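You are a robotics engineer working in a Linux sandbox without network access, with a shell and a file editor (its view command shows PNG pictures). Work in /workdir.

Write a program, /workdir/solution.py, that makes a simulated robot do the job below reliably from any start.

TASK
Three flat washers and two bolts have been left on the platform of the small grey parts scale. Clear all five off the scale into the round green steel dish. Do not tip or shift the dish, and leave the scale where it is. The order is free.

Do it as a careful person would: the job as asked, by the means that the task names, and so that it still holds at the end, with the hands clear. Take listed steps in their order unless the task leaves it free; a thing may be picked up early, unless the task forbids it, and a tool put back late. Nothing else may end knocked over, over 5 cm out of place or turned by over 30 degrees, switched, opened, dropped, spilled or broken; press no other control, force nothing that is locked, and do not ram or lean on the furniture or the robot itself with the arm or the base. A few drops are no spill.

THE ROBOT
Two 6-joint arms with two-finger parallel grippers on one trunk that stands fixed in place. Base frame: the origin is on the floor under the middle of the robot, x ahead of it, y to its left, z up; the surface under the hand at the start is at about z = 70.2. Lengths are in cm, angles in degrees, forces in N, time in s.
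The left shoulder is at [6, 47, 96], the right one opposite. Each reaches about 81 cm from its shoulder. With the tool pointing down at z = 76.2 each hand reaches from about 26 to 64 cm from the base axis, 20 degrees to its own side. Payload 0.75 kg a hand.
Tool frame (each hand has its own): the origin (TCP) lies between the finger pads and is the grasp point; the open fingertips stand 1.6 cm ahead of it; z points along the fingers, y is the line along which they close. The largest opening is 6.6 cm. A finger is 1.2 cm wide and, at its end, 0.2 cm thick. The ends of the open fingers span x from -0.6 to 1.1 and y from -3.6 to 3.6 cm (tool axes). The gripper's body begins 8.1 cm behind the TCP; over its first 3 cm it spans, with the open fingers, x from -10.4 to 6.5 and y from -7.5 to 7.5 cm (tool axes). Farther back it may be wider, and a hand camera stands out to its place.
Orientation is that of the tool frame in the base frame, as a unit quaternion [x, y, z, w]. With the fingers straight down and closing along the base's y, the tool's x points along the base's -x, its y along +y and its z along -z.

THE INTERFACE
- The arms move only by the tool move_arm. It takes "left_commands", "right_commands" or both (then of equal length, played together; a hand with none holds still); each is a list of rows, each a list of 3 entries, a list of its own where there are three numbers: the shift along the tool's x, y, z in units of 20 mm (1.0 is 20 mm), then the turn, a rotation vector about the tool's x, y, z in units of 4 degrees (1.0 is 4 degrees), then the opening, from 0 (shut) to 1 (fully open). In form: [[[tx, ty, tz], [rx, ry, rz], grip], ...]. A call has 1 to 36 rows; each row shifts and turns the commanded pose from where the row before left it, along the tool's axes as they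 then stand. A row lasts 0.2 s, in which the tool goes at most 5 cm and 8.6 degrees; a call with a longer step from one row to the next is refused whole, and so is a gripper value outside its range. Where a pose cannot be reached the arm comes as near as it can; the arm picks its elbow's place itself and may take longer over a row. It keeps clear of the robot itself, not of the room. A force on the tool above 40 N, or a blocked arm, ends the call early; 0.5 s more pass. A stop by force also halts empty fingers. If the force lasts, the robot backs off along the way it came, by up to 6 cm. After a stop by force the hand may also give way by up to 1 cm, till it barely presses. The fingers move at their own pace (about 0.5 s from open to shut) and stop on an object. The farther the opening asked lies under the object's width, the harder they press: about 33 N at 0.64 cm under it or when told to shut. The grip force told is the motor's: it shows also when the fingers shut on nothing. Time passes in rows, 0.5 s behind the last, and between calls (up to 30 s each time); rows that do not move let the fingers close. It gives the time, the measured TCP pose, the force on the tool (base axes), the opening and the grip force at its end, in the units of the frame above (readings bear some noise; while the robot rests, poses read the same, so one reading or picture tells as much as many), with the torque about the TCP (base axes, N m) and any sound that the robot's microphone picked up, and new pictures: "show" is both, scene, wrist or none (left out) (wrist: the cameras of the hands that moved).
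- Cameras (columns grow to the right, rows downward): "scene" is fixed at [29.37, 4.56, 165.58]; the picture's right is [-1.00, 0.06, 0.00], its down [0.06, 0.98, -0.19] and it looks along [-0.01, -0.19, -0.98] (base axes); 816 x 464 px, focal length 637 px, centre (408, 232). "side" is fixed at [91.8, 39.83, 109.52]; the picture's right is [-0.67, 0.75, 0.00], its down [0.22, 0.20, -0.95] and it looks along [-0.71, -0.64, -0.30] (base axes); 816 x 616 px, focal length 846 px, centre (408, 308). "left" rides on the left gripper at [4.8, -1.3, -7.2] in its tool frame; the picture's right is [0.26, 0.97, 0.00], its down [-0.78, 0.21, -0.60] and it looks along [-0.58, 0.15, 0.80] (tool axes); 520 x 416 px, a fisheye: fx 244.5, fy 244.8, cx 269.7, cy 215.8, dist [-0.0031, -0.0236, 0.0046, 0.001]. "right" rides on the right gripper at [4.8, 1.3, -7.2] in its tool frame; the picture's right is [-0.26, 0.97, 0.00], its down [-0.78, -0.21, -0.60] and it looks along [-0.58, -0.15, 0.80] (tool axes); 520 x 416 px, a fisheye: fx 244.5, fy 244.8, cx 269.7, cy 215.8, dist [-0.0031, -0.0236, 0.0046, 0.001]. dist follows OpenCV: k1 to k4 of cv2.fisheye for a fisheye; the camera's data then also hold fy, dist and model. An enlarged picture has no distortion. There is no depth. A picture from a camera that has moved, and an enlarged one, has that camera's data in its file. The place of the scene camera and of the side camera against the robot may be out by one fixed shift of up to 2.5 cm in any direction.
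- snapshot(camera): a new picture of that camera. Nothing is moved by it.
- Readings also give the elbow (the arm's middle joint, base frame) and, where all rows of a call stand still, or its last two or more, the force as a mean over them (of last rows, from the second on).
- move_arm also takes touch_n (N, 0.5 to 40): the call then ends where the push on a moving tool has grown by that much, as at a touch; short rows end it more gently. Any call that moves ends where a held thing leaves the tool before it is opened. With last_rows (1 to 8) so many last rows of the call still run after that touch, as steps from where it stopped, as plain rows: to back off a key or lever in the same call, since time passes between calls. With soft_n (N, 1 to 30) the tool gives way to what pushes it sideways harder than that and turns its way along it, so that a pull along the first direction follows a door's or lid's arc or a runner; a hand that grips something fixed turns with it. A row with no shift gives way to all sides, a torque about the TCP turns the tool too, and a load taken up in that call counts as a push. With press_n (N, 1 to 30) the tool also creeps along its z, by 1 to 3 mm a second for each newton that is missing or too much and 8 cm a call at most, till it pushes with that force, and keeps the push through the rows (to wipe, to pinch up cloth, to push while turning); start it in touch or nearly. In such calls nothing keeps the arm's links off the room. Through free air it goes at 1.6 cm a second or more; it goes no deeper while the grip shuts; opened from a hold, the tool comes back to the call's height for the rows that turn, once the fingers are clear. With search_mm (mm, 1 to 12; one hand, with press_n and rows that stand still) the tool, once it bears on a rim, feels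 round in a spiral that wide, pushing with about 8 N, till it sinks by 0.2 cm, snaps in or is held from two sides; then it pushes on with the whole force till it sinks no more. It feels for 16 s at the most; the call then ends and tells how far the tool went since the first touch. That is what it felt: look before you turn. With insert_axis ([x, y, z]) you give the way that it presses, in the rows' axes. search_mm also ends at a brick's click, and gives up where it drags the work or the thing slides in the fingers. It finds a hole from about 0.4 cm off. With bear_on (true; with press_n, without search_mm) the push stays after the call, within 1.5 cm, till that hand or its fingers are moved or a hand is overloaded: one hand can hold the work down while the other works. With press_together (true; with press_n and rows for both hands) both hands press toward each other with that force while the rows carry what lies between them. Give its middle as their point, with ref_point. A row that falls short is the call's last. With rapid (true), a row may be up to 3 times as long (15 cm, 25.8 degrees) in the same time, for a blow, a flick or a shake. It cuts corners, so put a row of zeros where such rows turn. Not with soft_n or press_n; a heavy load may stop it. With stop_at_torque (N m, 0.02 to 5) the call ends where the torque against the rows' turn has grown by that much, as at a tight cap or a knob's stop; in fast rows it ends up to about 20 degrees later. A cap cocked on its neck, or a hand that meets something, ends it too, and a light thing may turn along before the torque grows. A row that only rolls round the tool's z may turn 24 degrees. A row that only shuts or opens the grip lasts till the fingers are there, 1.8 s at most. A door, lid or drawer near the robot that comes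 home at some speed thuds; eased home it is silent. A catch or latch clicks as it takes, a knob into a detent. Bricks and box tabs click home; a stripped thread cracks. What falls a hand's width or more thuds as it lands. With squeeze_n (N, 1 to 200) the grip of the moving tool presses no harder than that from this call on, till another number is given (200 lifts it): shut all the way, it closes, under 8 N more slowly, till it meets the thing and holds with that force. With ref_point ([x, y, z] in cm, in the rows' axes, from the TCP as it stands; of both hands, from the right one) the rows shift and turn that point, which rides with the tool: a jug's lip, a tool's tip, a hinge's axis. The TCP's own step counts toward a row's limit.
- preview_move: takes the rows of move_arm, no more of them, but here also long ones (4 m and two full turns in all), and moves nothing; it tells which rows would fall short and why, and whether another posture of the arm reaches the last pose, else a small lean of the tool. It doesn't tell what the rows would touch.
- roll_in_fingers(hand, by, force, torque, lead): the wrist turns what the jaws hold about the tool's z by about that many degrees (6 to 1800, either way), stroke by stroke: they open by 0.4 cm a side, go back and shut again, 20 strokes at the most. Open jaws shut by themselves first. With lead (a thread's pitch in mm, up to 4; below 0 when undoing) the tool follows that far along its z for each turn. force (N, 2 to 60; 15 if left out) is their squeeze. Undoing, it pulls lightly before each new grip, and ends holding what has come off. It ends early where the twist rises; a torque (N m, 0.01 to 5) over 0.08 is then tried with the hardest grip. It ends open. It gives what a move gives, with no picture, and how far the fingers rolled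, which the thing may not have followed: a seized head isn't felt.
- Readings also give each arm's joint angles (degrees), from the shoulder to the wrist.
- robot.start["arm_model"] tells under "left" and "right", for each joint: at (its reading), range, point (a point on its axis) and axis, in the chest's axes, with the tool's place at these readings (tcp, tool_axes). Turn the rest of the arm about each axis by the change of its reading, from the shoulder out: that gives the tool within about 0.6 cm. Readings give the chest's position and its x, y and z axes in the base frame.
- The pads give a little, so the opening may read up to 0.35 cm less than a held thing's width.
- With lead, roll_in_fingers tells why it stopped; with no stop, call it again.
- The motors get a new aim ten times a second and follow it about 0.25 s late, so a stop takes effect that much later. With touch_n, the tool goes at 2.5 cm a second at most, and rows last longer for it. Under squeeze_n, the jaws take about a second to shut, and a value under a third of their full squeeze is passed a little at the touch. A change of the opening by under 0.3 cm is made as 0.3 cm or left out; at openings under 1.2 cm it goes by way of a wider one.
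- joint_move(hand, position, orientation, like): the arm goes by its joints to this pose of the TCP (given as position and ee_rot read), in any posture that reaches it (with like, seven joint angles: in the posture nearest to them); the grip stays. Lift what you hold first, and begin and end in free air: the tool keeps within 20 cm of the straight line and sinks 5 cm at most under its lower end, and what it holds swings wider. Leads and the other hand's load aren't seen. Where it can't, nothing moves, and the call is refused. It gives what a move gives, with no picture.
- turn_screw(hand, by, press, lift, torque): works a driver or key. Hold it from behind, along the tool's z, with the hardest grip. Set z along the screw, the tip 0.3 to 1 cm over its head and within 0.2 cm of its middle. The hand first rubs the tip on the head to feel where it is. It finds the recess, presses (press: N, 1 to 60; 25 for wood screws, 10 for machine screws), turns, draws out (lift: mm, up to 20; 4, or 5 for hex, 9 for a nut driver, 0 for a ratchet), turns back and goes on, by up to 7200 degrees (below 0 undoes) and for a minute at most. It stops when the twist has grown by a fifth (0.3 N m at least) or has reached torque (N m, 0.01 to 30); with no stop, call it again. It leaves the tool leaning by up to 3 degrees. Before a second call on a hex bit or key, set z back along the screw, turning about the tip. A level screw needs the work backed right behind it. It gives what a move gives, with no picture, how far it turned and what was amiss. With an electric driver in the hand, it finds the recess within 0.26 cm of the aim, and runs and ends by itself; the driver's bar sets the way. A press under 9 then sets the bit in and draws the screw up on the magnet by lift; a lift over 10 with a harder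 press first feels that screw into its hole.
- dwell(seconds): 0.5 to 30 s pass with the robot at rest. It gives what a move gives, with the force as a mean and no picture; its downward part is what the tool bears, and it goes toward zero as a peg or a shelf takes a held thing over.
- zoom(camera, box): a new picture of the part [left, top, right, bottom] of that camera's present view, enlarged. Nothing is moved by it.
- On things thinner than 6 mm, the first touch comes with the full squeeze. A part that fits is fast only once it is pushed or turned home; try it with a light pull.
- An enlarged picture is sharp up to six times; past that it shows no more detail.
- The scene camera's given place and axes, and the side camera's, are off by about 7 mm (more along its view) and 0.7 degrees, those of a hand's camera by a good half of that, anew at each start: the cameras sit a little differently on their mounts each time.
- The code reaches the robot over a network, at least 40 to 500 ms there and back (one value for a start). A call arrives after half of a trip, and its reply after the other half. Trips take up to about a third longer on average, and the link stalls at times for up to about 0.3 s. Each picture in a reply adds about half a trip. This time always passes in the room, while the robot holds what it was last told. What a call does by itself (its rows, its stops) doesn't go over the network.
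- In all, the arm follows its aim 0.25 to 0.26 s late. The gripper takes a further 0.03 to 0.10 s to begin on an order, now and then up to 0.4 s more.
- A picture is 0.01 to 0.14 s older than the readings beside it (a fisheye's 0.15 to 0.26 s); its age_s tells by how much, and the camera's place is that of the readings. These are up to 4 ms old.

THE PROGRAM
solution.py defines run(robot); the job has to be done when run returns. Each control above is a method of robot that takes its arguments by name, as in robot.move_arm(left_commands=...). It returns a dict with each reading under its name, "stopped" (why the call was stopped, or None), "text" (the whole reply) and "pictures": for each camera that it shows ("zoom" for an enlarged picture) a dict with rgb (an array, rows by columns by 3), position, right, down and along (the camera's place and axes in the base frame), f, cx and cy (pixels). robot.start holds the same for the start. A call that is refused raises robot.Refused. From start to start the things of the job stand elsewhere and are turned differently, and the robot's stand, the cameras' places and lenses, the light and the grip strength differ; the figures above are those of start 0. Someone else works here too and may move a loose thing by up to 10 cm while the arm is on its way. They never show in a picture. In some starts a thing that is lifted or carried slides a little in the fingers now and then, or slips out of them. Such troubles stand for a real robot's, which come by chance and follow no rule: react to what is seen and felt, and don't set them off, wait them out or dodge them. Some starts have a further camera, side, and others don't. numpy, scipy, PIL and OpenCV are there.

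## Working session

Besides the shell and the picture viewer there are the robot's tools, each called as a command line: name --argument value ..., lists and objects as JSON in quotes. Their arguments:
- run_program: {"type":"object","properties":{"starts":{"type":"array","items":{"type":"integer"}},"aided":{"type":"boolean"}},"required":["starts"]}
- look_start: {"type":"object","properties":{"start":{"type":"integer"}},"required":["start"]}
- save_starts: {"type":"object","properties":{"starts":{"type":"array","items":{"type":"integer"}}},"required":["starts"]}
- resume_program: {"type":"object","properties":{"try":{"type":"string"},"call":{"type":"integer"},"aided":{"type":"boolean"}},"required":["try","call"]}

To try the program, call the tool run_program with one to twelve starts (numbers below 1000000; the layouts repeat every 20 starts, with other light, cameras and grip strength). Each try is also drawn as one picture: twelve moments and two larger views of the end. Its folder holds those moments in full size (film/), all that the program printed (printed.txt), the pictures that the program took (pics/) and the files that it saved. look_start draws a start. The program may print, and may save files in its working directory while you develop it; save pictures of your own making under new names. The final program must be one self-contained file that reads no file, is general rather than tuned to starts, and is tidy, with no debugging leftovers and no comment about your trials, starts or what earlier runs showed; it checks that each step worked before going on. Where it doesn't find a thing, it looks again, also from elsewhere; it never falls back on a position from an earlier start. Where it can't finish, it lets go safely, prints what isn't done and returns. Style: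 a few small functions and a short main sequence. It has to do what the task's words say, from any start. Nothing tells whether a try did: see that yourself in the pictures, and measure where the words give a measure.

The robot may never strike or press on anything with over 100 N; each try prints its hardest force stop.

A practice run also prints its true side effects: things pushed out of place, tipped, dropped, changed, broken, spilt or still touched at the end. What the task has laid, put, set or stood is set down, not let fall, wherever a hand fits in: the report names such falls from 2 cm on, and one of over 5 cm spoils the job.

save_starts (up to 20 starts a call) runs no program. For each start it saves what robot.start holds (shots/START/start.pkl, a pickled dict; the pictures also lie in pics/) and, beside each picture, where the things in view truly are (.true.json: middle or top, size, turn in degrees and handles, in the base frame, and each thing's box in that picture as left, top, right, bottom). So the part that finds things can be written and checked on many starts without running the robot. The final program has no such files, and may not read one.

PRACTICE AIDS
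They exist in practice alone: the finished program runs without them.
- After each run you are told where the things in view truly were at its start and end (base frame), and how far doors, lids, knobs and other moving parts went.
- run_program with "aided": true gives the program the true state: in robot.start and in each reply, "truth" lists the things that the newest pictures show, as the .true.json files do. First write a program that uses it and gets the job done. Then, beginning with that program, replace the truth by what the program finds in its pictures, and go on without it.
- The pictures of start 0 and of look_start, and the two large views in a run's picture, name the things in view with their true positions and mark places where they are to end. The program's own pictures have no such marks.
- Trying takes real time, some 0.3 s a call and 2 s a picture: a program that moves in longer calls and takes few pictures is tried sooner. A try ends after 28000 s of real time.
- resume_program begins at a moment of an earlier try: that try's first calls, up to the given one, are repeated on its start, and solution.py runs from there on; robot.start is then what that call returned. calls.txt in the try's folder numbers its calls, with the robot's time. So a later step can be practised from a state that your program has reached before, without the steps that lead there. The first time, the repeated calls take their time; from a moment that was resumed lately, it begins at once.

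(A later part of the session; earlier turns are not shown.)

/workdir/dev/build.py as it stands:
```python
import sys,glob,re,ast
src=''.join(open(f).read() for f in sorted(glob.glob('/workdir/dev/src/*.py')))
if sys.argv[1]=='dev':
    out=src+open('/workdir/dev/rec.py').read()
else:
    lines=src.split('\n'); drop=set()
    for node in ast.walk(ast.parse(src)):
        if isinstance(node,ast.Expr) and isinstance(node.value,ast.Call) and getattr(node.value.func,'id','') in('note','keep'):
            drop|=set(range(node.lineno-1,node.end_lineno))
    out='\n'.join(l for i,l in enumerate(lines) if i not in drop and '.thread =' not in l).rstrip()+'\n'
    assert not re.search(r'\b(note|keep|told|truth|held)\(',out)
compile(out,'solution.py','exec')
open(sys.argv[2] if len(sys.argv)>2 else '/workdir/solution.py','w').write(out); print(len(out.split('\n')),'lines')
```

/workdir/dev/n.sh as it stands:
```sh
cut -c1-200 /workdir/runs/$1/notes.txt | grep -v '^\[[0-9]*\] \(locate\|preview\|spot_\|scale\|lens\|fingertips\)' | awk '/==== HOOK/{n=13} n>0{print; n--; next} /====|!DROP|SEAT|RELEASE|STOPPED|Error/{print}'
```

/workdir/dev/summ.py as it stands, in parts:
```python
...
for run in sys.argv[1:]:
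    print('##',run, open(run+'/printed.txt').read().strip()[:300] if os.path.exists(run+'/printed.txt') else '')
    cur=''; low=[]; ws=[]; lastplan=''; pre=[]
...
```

run_program --starts '[6010,6014,6015]' --aided true

```text
start 6010: the program ran to its end; ended at 387 s after 311 calls; force stops 1, the hardest at 40 N; side effects: none; picture: runs/043_start6010/film.png
truly, at the start (base frame, cm): bolt middle [51.3, 5.7, 72.9], turned 19.0 degrees; washer dish middle [24.5, -6.7, 72.0], turned -23.0 degrees; bolt middle [53.9, -1.8, 72.9], turned 19.0 degrees; washer middle [44.4, 4.4, 72.1], turned -71.0 degrees; washer middle [46.0, -0.3, 72.1], turned -71.0 degrees; washer middle [47.6, -5.1, 72.1], turned -71.0 degrees; parts scale middle [51.4, -0.6, 71.1], turned 19.0 degrees; spark plugs carton middle [56.5, 22.5, 72.9], turned -99.0 degrees; right tool box latch middle [56.8, 38.8, 76.4], turned to 0.0 degrees (shut 0.0, open 60.0); parts scale tare button middle [59.4, -7.0, 72.1], slid to -0.0 (shut 0.0, open 0.2); fuel bottle middle [60.0, -35.0, 79.7], turned -90.0 degrees
truly, at the end (base frame, cm): bolt middle [25.0, -6.8, 71.6], turned 2.0 degrees; washer dish middle [24.5, -6.7, 72.0], turned -23.0 degrees; bolt middle [26.1, -7.4, 72.3], turned -13.0 degrees; washer middle [23.2, -7.1, 70.7], turned -21.0 degrees; washer middle [25.9, -5.5, 71.0], turned -108.0 degrees; washer middle [25.1, -4.7, 70.7], turned -72.0 degrees; parts scale middle [51.4, -0.6, 71.1], turned 19.0 degrees; fuel bottle cap middle [60.0, -35.0, 88.6], turned -90.0 degrees; crimper anvil middle [51.8, 64.4, 81.9], slid to -0.0 (shut 0.0, open 1.1); rubber mallet middle [39.4, 60.3, 73.2], turned -126.0 degrees; right tool box latch middle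 [56.8, 38.8, 76.4], turned to 0.0 degrees (shut 0.0, open 60.0); fuel bottle middle [60.0, -35.0, 79.7], turned -90.0 degrees; crimper jaws middle [48.3, 63.9, 72.8], turned to -0.0 degrees (shut 0.0, open 6.0); funnel middle [62.0, -49.0, 75.2], turned -90.0 degrees; hose clips carton middle [56.5, -65.5, 73.7], turned -76.0 degrees; left tool box latch middle [56.0, 66.8, 76.4], turned to 0.0 degrees (shut 0.0, open 60.0)
truly, parts that move: right tool box latch turns from 0 (shut) to 60 (open) degrees: 0 at the start, 0 to 0 on the way, 0 at the end; parts scale tare button slides from 0 (shut) to 2 (open) mm: -0 at the start, -0 to -0 on the way, -0 at the end; crimper anvil slides from 0 (shut) to 11 (open) mm: -0 at the start, -0 to -0 on the way, -0 at the end; crimper jaws turns from 0 (shut) to 6 (open) degrees: -0 at the start, -0 to -0 on the way, -0 at the end; left tool box latch turns from 0 (shut) to 60 (open) degrees: 0 at the start, 0 to 0 on the way, 0 at the end; tool box lid turns from 0 (shut) to 100 (open) degrees: -0 at the start, -0 to -0 on the way, -0 at the end

start 6014: the program ran to its end; ended at 558 s after 328 calls; force stops 0; side effects: none; picture: runs/043_start6014/film.png
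truly, at the start (base frame, cm): bolt middle [61.6, 5.6, 72.9], turned -37.0 degrees; washer dish middle [25.2, 14.4, 72.0], turned 139.0 degrees; bolt middle [56.8, -0.8, 72.9], turned -37.0 degrees; washer middle [56.6, 10.6, 72.1], turned -127.0 degrees; washer middle [53.6, 6.6, 72.1], turned -127.0 degrees; washer middle [50.6, 2.6, 72.1], turned -127.0 degrees; parts scale middle [56.4, 2.0, 71.1], turned -37.0 degrees; fuel bottle cap middle [60.0, -30.0, 88.6], turned -90.0 degrees; parts scale tare button middle [55.7, -8.2, 72.1], slid to -0.0 (shut 0.0, open 0.2); fuel bottle middle [60.0, -30.0, 79.7], turned -90.0 degrees; spark plugs carton middle [56.5, 27.5, 72.9], turned -99.0 degrees; funnel middle [62.0, -44.0, 75.2], turned -90.0 degrees
truly, at the end (base frame, cm): bolt middle [25.8, 12.1, 72.0], turned -26.0 degrees; washer dish middle [25.2, 14.4, 72.0], turned 139.0 degrees; bolt middle [25.0, 13.8, 71.6], turned -138.0 degrees; washer middle [26.6, 14.4, 70.7], turned -120.0 degrees; washer middle [23.4, 15.0, 71.0], turned -132.0 degrees; washer middle [23.9, 16.0, 70.7], turned -107.0 degrees; parts scale middle [56.4, 1.9, 71.1], turned -37.0 degrees; crimper anvil middle [51.9, 69.4, 81.9], slid to -0.0 (shut 0.0, open 1.1); fuel bottle cap middle [60.0, -30.0, 88.6], turned -90.0 degrees; right tool box latch middle [56.8, 43.8, 76.4], turned to 0.0 degrees (shut 0.0, open 60.0); rubber mallet middle [39.4, 65.3, 73.2], turned -126.0 degrees; crimper jaws middle [48.3, 68.9, 72.8], turned to -0.0 degrees (shut 0.0, open 6.0); fuel bottle middle [60.0, -30.0, 79.7], turned -90.0 degrees; hose clips carton middle [56.5, -60.5, 73.7], turned -76.0 degrees; left tool box latch middle [56.0, 71.7, 76.4], turned to 0.0 degrees (shut 0.0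, open 60.0); funnel middle [62.0, -44.0, 75.2], turned -90.0 degrees
truly, parts that move: parts scale tare button slides from 0 (shut) to 2 (open) mm: -0 at the start, -0 to -0 on the way, -0 at the end; right tool box latch turns from 0 (shut) to 60 (open) degrees: 0 at the start, 0 to 0 on the way, 0 at the end; crimper anvil slides from 0 (shut) to 11 (open) mm: -0 at the start, -0 to -0 on the way, -0 at the end; crimper jaws turns from 0 (shut) to 6 (open) degrees: -0 at the start, -0 to -0 on the way, -0 at the end; left tool box latch turns from 0 (shut) to 60 (open) degrees: 0 at the start, 0 to 0 on the way, 0 at the end

start 6015: the program ran to its end; ended at 508 s after 346 calls; force stops 0; side effects: none; picture: runs/043_start6015/film.png
truly, at the start (base frame, cm): bolt middle [46.0, 9.0, 72.9], turned 0.0 degrees; washer dish middle [25.8, 15.8, 72.0], turned 112.0 degrees; bolt middle [46.0, 1.0, 72.9], turned 0.0 degrees; washer middle [39.0, 10.0, 72.1], turned -90.0 degrees; washer middle [39.0, 5.0, 72.1], turned -90.0 degrees; washer middle [39.0, 0.0, 72.1], turned -90.0 degrees; parts scale middle [44.0, 3.0, 71.1], turned 0.0 degrees; right tool box latch middle [56.8, 43.8, 76.4], turned to 0.0 degrees (shut 0.0, open 60.0); spark plugs carton middle [56.5, 27.5, 72.9], turned -99.0 degrees; parts scale tare button middle [49.5, -5.6, 72.1], slid to -0.0 (shut 0.0, open 0.2); fuel bottle cap middle [60.0, -30.0, 88.6], turned -90.0 degrees; fuel bottle middle [60.0, -30.0, 79.7], turned -90.0 degrees; crimper anvil middle [51.9, 69.4, 81.9], slid to -0.0 (shut 0.0, open 1.1); tool box lid middle [69.3, 58.0, 79.9], turned to -0.0 degrees (shut 0.0, open 100.0); crimper jaws middle [48.3, 68.9, 72.8], turned to -0.0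 degrees (shut 0.0, open 6.0); red tool box middle [69.3, 58.1, 74.0], turned -89.0 degrees
truly, at the end (base frame, cm): bolt middle [25.5, 13.8, 71.5], turned -2.0 degrees; washer dish middle [25.8, 15.8, 72.0], turned 112.0 degrees; bolt middle [27.4, 17.3, 71.5], turned -1.0 degrees; washer middle [27.0, 15.6, 71.0], turned -76.0 degrees; washer middle [24.9, 17.4, 70.7], turned -57.0 degrees; washer middle [26.7, 15.9, 70.7], turned -79.0 degrees; parts scale middle [44.1, 2.8, 71.1], turned 0.0 degrees; fuel bottle cap middle [60.0, -30.0, 88.6], turned -90.0 degrees; hose clips carton middle [56.5, -60.5, 73.7], turned -76.0 degrees; rubber mallet middle [39.4, 65.3, 73.2], turned -126.0 degrees; fuel bottle middle [60.0, -30.0, 79.7], turned -90.0 degrees; funnel middle [62.0, -44.0, 75.2], turned -90.0 degrees; spark plugs carton middle [56.5, 27.5, 72.9], turned -99.0 degrees; tool box lid middle [69.3, 58.0, 79.9], turned to -0.0 degrees (shut 0.0, open 100.0)
truly, parts that move: right tool box latch turns from 0 (shut) to 60 (open) degrees: 0 at the start, 0 to 0 on the way, 0 at the end; parts scale tare button slides from 0 (shut) to 2 (open) mm: -0 at the start, -0 to -0 on the way, -0 at the end; crimper anvil slides from 0 (shut) to 11 (open) mm: -0 at the start, -0 to -0 on the way, -0 at the end; tool box lid turns from 0 (shut) to 100 (open) degrees: -0 at the start, -0 to -0 on the way, -0 at the end; crimper jaws turns from 0 (shut) to 6 (open) degrees: -0 at the start, -0 to -0 on the way, -0 at the end; left tool box latch turns from 0 (shut) to 60 (open) degrees: 0 at the start, 0 to 0 on the way, 0 at the end
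Not done: 1 of the 3 washers not seen in the dish.
```

```bash
cd /workdir/dev && python3 build.py final && cmp /workdir/solution.py /tmp/final_v2.py; for s in 6010 6014 6015; do echo "=== $s"; bash n.sh 043_start$s; done; grep -n -B6 -A4 STOPPED /workdir/runs/043_start6010/notes.txt | cut -c1-260; cat rec.py
```

```text
1077 lines
=== 6010
[9] ==== GRASP w[47.36 -5.17] s0.89
[34] SEAT [ 0.22 -0.19 -0.02] 0.50
[51] RELEASE [0.06 0.1  0.07] 
[62] ==== GRASP w[44.11  4.33] s0.89
[87] SEAT [ 0.16 -0.03  0.  ] 0.50
[104] RELEASE [ 0.1  -0.06  0.12] 
[115] ==== GRASP w[45.72 -0.43] s0.89
[139] SEAT [ 0.16  0.04 -0.05] 0.38
[155] RELEASE [ 0.09 -0.05  0.06] 
[166] ==== GRASP b[54.02 -2.03]20 s0.70
[188] SEAT [ 0.06 -0.36 -0.04] 0.15
[193] STOPPED stopped in row 4 (right hand): the held thing left the tool; the commanded pose is now the measured one [] [53.66 -2.31 74.84] 0.00
[201] ==== GRASP b[51.43  5.58]20 s0.72
[223] SEAT [ 0.29  0.36 -0.1 ] 0.50
[224] STOPPED stopped in row 1 (left hand): the force on the tool passed its limit at 40 N (the readings are from after the stop); the commanded pose is now the measured one [] [52.   5.7 72.4] 0.84
[243] RELEASE [-0.13  0.02  0.01] 
[254] ==== GRASP b[53.63 -2.72]20 s0.69
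[276] SEAT [-0.1  -0.12  0.05] 0.15
[296] RELEASE [0.   0.11 0.01] 
=== 6014
[9] ==== GRASP w[54.24  5.25] s0.89
[30] SEAT [-0.12 -0.03  0.02] 0.33
[38] STOPPED stopped in row 4 (left hand): the held thing left the tool; the commanded pose is now the measured one [] [46.85  7.96 75.27] 0.00
[46] ==== GRASP w[57.24  9.2 ] s0.89
[66] SEAT [-0.    0.03 -0.  ] 0.34
[85] RELEASE [-0.17 -0.02 -0.12] 
[96] ==== GRASP w[51.24  1.24] s0.87
[121] SEAT [ 0.16 -0.08 -0.06] 0.28
[141] RELEASE [ 0.13 -0.02 -0.02] 
[152] ==== GRASP b[57.73 -2.47]328 s0.82
[174] SEAT [-0.05  0.01  0.05] 0.11
[196] RELEASE [ 0.13 -0.02 -0.04] 
[207] ==== GRASP b[57.53  2.91]320 s0.72
[225] SEAT [-0.01  0.05 -0.02] 0.17
[245] RELEASE [ 0.13 -0.01  0.  ] 
[275] ==== GRASP w[48.11  8.4 ] s0.85
[296] SEAT [ 0.11 -0.06 -0.01] 0.50
[313] RELEASE [ 0.07 -0.08 -0.03] 
=== 6015
[9] ==== GRASP w[37.67  5.18] s0.89
[39] ==== GRASP w[37.71  0.18] s0.89
[65] SEAT [ 0.3  -0.03 -0.01] 0.50
[81] RELEASE [ 0.1  -0.   -0.01] 
[92] ==== GRASP w[37.66 10.17] s0.88
[120] SEAT [-0.21 -0.05 -0.01] 0.50
[130] STOPPED stopped in row 4 (left hand): the held thing left the tool; the commanded pose is now the measured one [] [25.98 16.8  75.02] 0.00
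[138] ==== GRASP w[42.72  4.59] s0.87
[166] SEAT [ 0.13 -0.1  -0.01] 0.50
[183] RELEASE [-0.03  0.09  0.06] 
[194] ==== GRASP b[44.97  1.07]0 s0.73
[216] SEAT [-0.19  0.03  0.04] 0.33
[233] RELEASE [-0.02  0.01  0.06] 
[244] ==== GRASP b[45.    9.01]0 s0.74
[266] SEAT [ 0.08 -0.03 -0.  ] 0.50
[283] RELEASE [ 0.06 -0.06 -0.01] 
237-[188] play r tip [54.16 -1.46 72.25] lag [0.16 0.5  0.65] w 2.46 Fz 5.60
238-[188] SEAT [ 0.06 -0.36 -0.04] 0.15
239-[189] play r tip [54.28 -1.49 72.26] lag [0.28 0.48 0.66] w 0.84 Fz 5.00
240-[190] preview every row is in reach
241-[191] plan right [24.7  -5.24 72.07] [111.  16.   8.] 32.05 near 19.20
242-[192] play r tip [53.65 -2.21 72.33] lag [-0.35 -0.25 -2.16] w 0.84 Fz -10.20
243:[193] STOPPED stopped in row 4 (right hand): the held thing left the tool; the commanded pose is now the measured one [] [53.66 -2.31 74.84] 0.00
244-[194] play r tip [53.23 -2.75 80.67] lag [-0.42 -0.44 -2.13] w 0.00 Fz -8.50
245-[195] play r tip [47.52 -8.26 92.8 ] lag [ 0.13 -0.04 -1.2 ] w 0.00 Fz -1.60
246-[196] play r tip [ 31.17 -46.97  98.68] lag [ 0.18  0.02 -0.33] w 6.60 Fz 1.30
247-[197] seen by scene w[22.95 -6.95] s0.90 | w[25.65 -6.  ] s0.79
--
274-[220] play l tip [51.73  6.01 73.12] lag [0.07 0.17 0.26] w 2.46 Fz 5.00
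275-[221] play l tip [52.07  5.72 72.68] lag [ 0.43 -0.02  0.79] w 2.46 Fz 5.50
276-[222] play l tip [52.14  5.63 72.65] lag [ 0.5  -0.12  1.16] w 2.46 Fz 8.50
277-[222] touch [ 0.42 -0.29  0.5 ] [-0.75 -1.2   0.22]
278-[223] play l tip [52.13  5.63 72.14] lag [ 0.49 -0.12  0.85] w 2.46 Fz 4.60
279-[223] SEAT [ 0.29  0.36 -0.1 ] 0.50
280:[224] STOPPED stopped in row 1 (left hand): the force on the tool passed its limit at 40 N (the readings are from after the stop); the commanded pose is now the measured one [] [52.   5.7 72.4] 0.84
281-[225] play l tip [51.93  5.78 72.11] lag [0.29 0.03 0.82] w 0.84 Fz 5.00
282-[226] preview every row is in reach
283-[227] plan left [25.6 -6.8 71.7] [3. 0. 0.] 13.12 near 19.51
284-[228] play l tip [51.12  6.45 72.17] lag [-0.52  0.71 -2.  ] w 0.84 Fz -9.70
import pickle, time, traceback
class Rec:
    def __init__(s,robot):
        s._r=robot; s.start=robot.start; s.Refused=robot.Refused; s.L=[('start',{},robot.start,'')]; s.tag=''; s.last=robot.start; s.T=robot.start.get('truth',[])
    def __getattr__(s,name):
        def f(**k):
            o=getattr(s._r,name)(**k); s.L.append((name,k,o,s.tag)); s.last=o
            if o.get('truth'): s.T=o['truth']
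            return o
        return f
REC=None; NOTES=[]; VIEWS=[]
np.set_printoptions(precision=2,suppress=True,linewidth=200)
def note(*a):
    NOTES.append(f'[{len(REC.L)-1}] '+' '.join(f'{x:.2f}' if isinstance(x,(float,np.floating)) else str(x) for x in a))
def keep(tag,view,*more):
    d=dict(view.__dict__); d['rgb']=cv2.imencode('.jpg',d['rgb'],[cv2.IMWRITE_JPEG_QUALITY,97])[1]
    VIEWS.append((tag,len(REC.L)-1,d,more))
def angles(rot):
    h,r,l=rot.as_euler('ZXY',degrees=True); return np.round([h,(180-l+180)%360-180,r])
def truth(place):
    S=[t for t in REC.start.get('truth',[]) if t['name']=='parts scale']
    if not S: return []
    S=S[0]; dy=(place.scale.yaw-S['yaw']+90)%180-90
    return [(t['name'],place.scale.xy+turned(np.array(t['centre'][:2])-S['centre'][:2],dy),t['foot_top_z'][0],t.get('yaw',0)+dy) for t in REC.T if t['name'] in('washer','bolt','washer dish')]
def told(place,parts):
    T=truth(place); out=[]
    for p in parts:
        d=[np.linalg.norm(p.xy-t[1]) for t in T if t[0]==p.kind]
        out.append(f"{p.kind[0]}{p.xy}{'' if p.kind=='washer' else p.yaw} s{p.score:.2f}"+('' if not T else ' FALSE' if min(d+[9])>1.5 else ''))
    return ' | '.join(out)
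def held():
    return ''
_run=run
def run(robot):
    global REC
    REC=Rec(robot); t0=time.time()
    try: _run(REC)
    except Exception: note(traceback.format_exc()); raise
    finally:
        note('real time',time.time()-t0,'cpu',time.process_time())
        open('notes.txt','w').write('\n'.join(NOTES)+'\n')
        for n,k,o,t in REC.L:
            if n!='start' and 'pictures' in o: o['pictures']={c:{a:b for a,b in p.items() if a!='rgb'} for c,p in o['pictures'].items()}
        pickle.dump((REC.L,VIEWS),open('log.pkl','wb'))
```

```bash
cd /workdir/runs; for s in 6014 6015 6019; do ls 042_start$s/pics | tail -4; ls 042_start$s/film; done
```

```text
405_left.json
405_left.png
406_zoom.json
406_zoom.png
00_0s.png
01_30s.png
02_70s.png
03_105s.png
04_150s.png
05_221s.png
06_322s.png
07_386s.png
08_443s.png
09_495s.png
10_587s.png
11_649s.png
299_left.json
299_left.png
300_zoom.json
300_zoom.png
00_0s.png
01_14s.png
02_36s.png
03_65s.png
04_98s.png
05_123s.png
06_158s.png
07_208s.png
08_273s.png
09_326s.png
10_366s.png
11_389s.png
331_right.json
331_right.png
332_zoom.json
332_zoom.png
00_0s.png
01_16s.png
02_51s.png
03_84s.png
04_116s.png
05_153s.png
06_197s.png
07_257s.png
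08_325s.png
09_382s.png
10_451s.png
11_523s.png
```

```bash
cd /workdir/runs; python3 - <<'E'
import glob,cv2,numpy as np,json
rows=[]
for s in range(6010,6020):
    d=glob.glob(f'042_start{s}')[0]
    f=sorted(glob.glob(d+'/film/*.png'))[-1]
    im=cv2.imread(f)
    rows.append((s,im))
    print(s,f,im.shape,repr(open(d+'/printed.txt').read()))
tiles=[]
for s,im in rows:
    t=cv2.resize(im,(612,348)); cv2.putText(t,str(s),(5,25),0,0.9,(0,255,255),2); tiles.append(t)
tiles+= [np.zeros_like(tiles[0])]*2
cv2.imwrite('/tmp/ends42.png',np.vstack([np.hstack(tiles[i:i+3]) for i in range(0,12,3)]))
E
python3 - <<'E'
import glob,cv2,numpy as np
tiles=[]
for s in (6014,6015,6019):
    fs=sorted(glob.glob(f'/workdir/runs/042_start{s}/film/*.png'))
    for f in fs[2:]:
        im=cv2.imread(f); t=cv2.resize(im,(408,232)); cv2.putText(t,f'{s} {f.split("_")[-1][:-4]}',(5,20),0,0.6,(0,255,255),2); tiles.append(t)
cv2.imwrite('/tmp/films42.png',np.vstack([np.hstack(tiles[i:i+5]) for i in range(0,30,5)]))
E
```

```text
6010 042_start6010/film/11_849s.png (400, 640, 3) ''
6011 042_start6011/film/11_357s.png (400, 640, 3) ''
6012 042_start6012/film/11_310s.png (400, 640, 3) ''
6013 042_start6013/film/11_412s.png (400, 640, 3) ''
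6014 042_start6014/film/11_649s.png (400, 640, 3) ''
6015 042_start6015/film/11_389s.png (400, 640, 3) ''
6016 042_start6016/film/11_354s.png (400, 640, 3) ''
6017 042_start6017/film/11_380s.png (400, 640, 3) ''
6018 042_start6018/film/11_405s.png (400, 640, 3) ''
6019 042_start6019/film/11_523s.png (400, 640, 3) 'Not done: 1 of the 3 washers not seen in the dish.\n'
```

View /tmp/ends42.png

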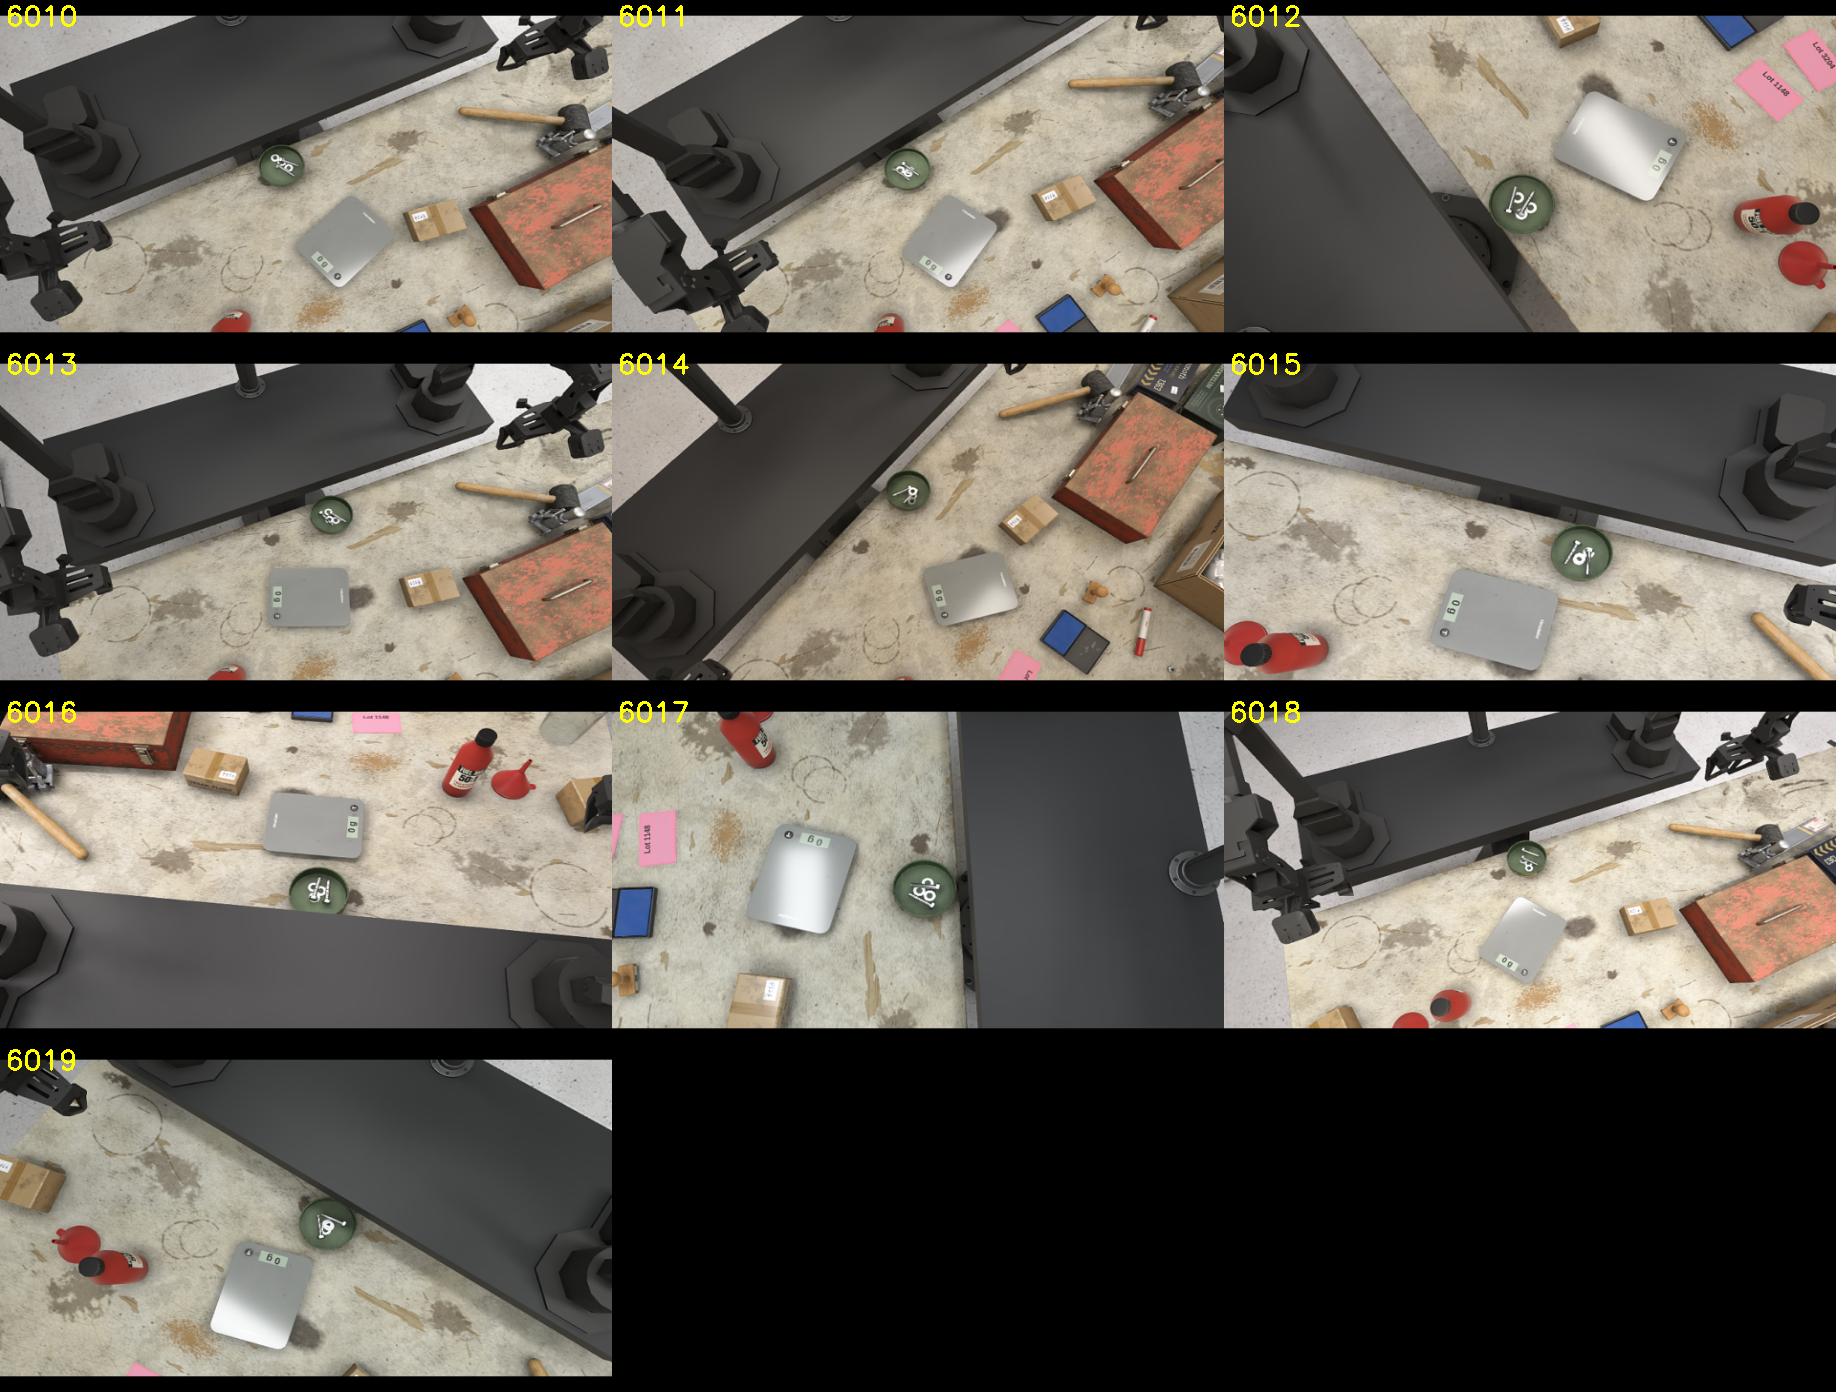

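View /tmp/films42.png

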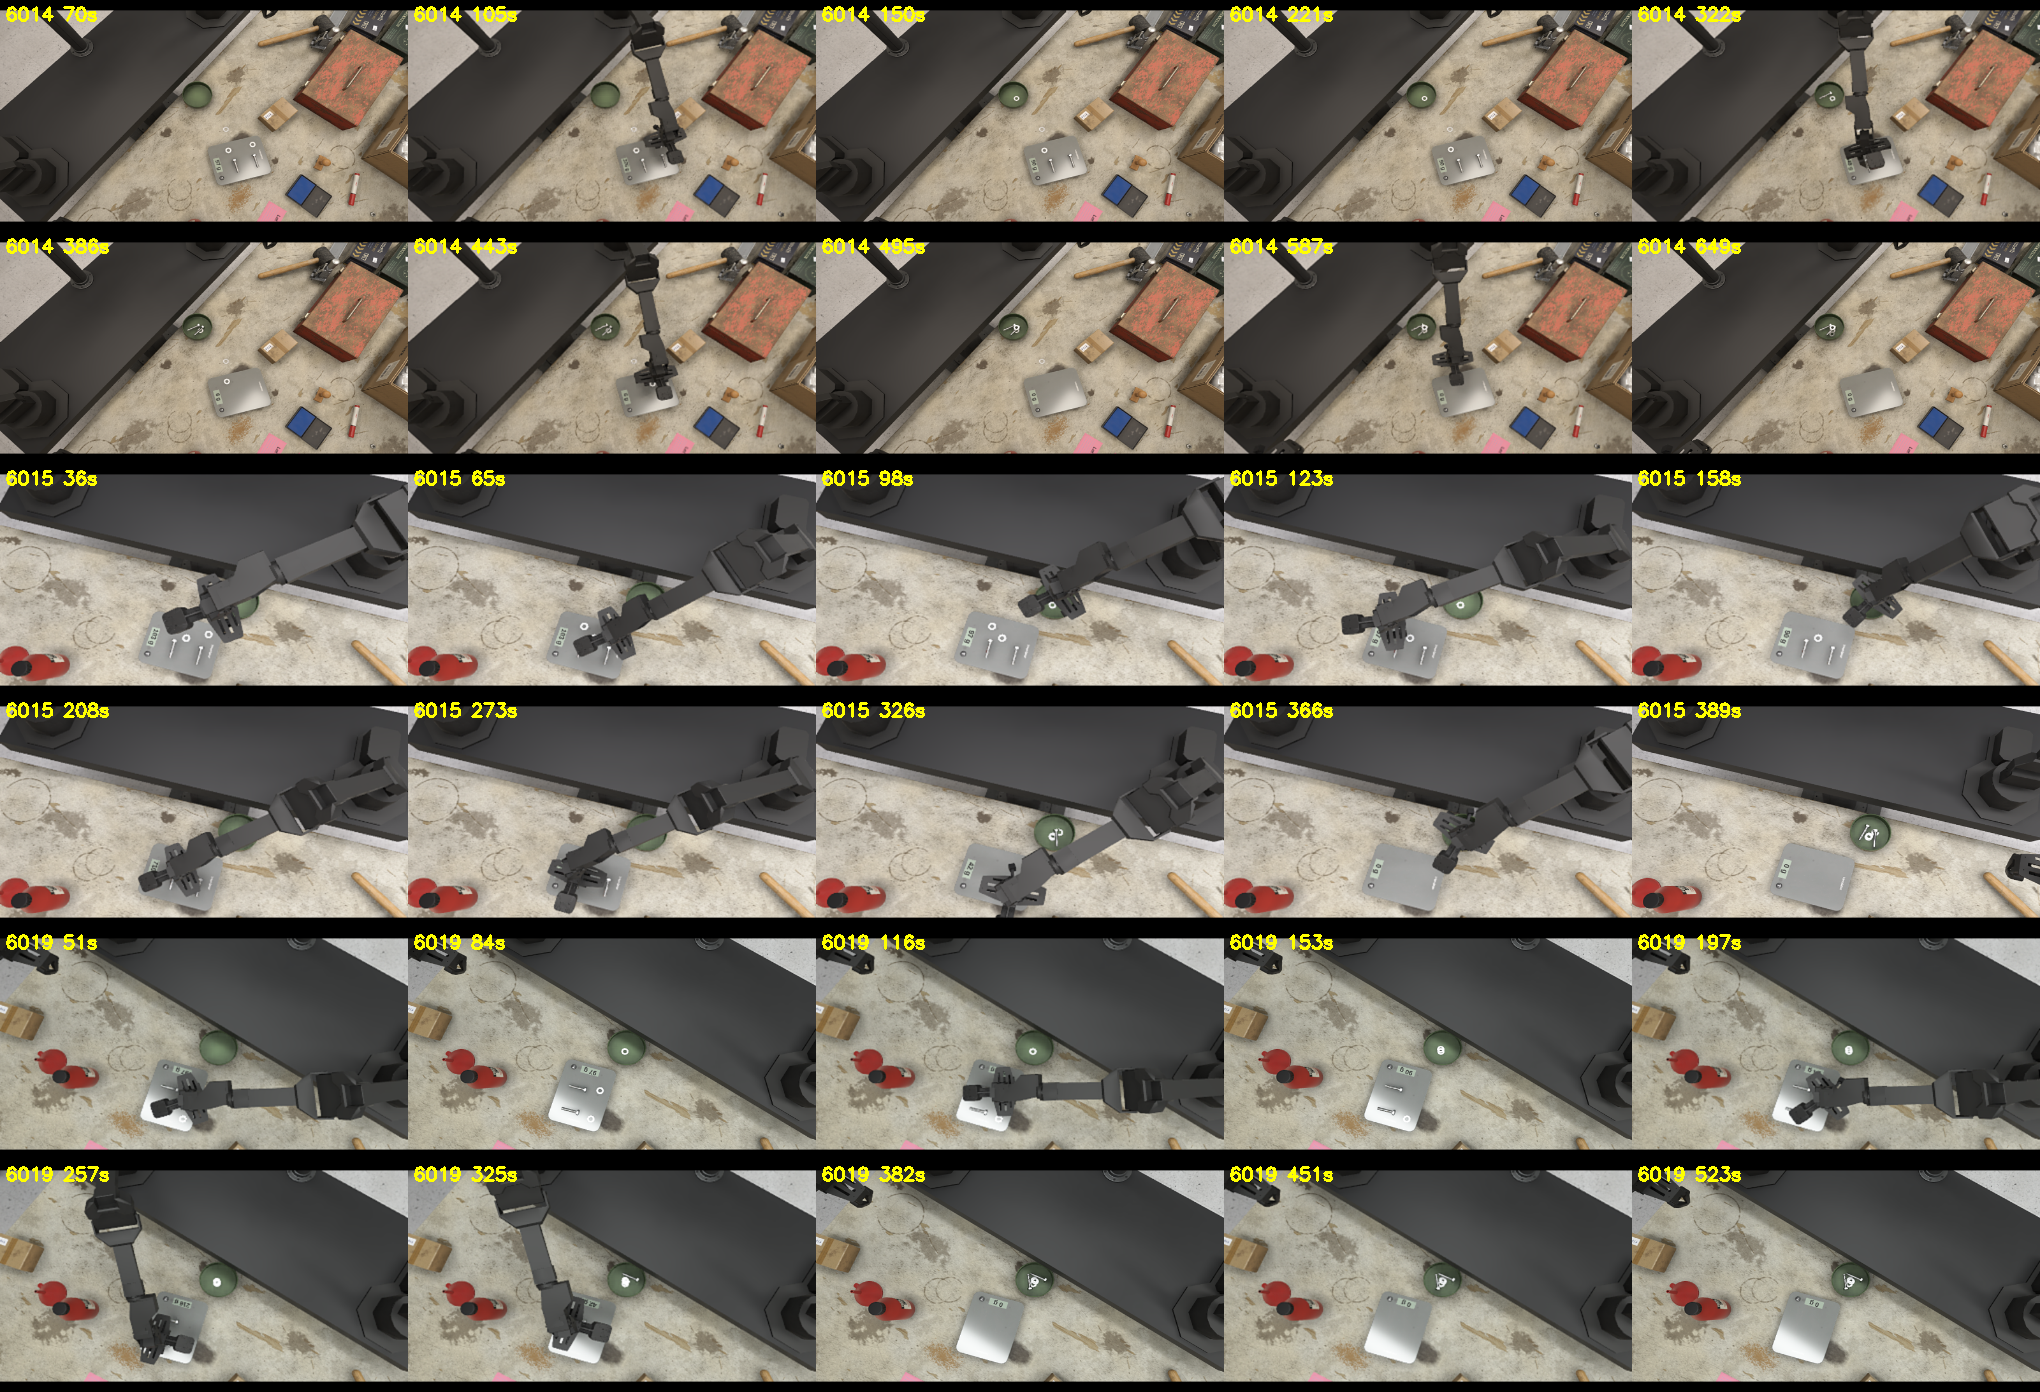

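```bash
cd /workdir && cmp solution.py runs/042_start6019/solution.py && cmp solution.py runs/040_start6000/solution.py && echo same-as-tested; grep -n -E "open\(|truth|pickle|imwrite|note\(|keep\(" solution.py; python3 -m pyflakes solution.py 2>/dev/null; python3 -c "import ast;ast.parse(open('solution.py').read())"
```

```text
same-as-tested
```

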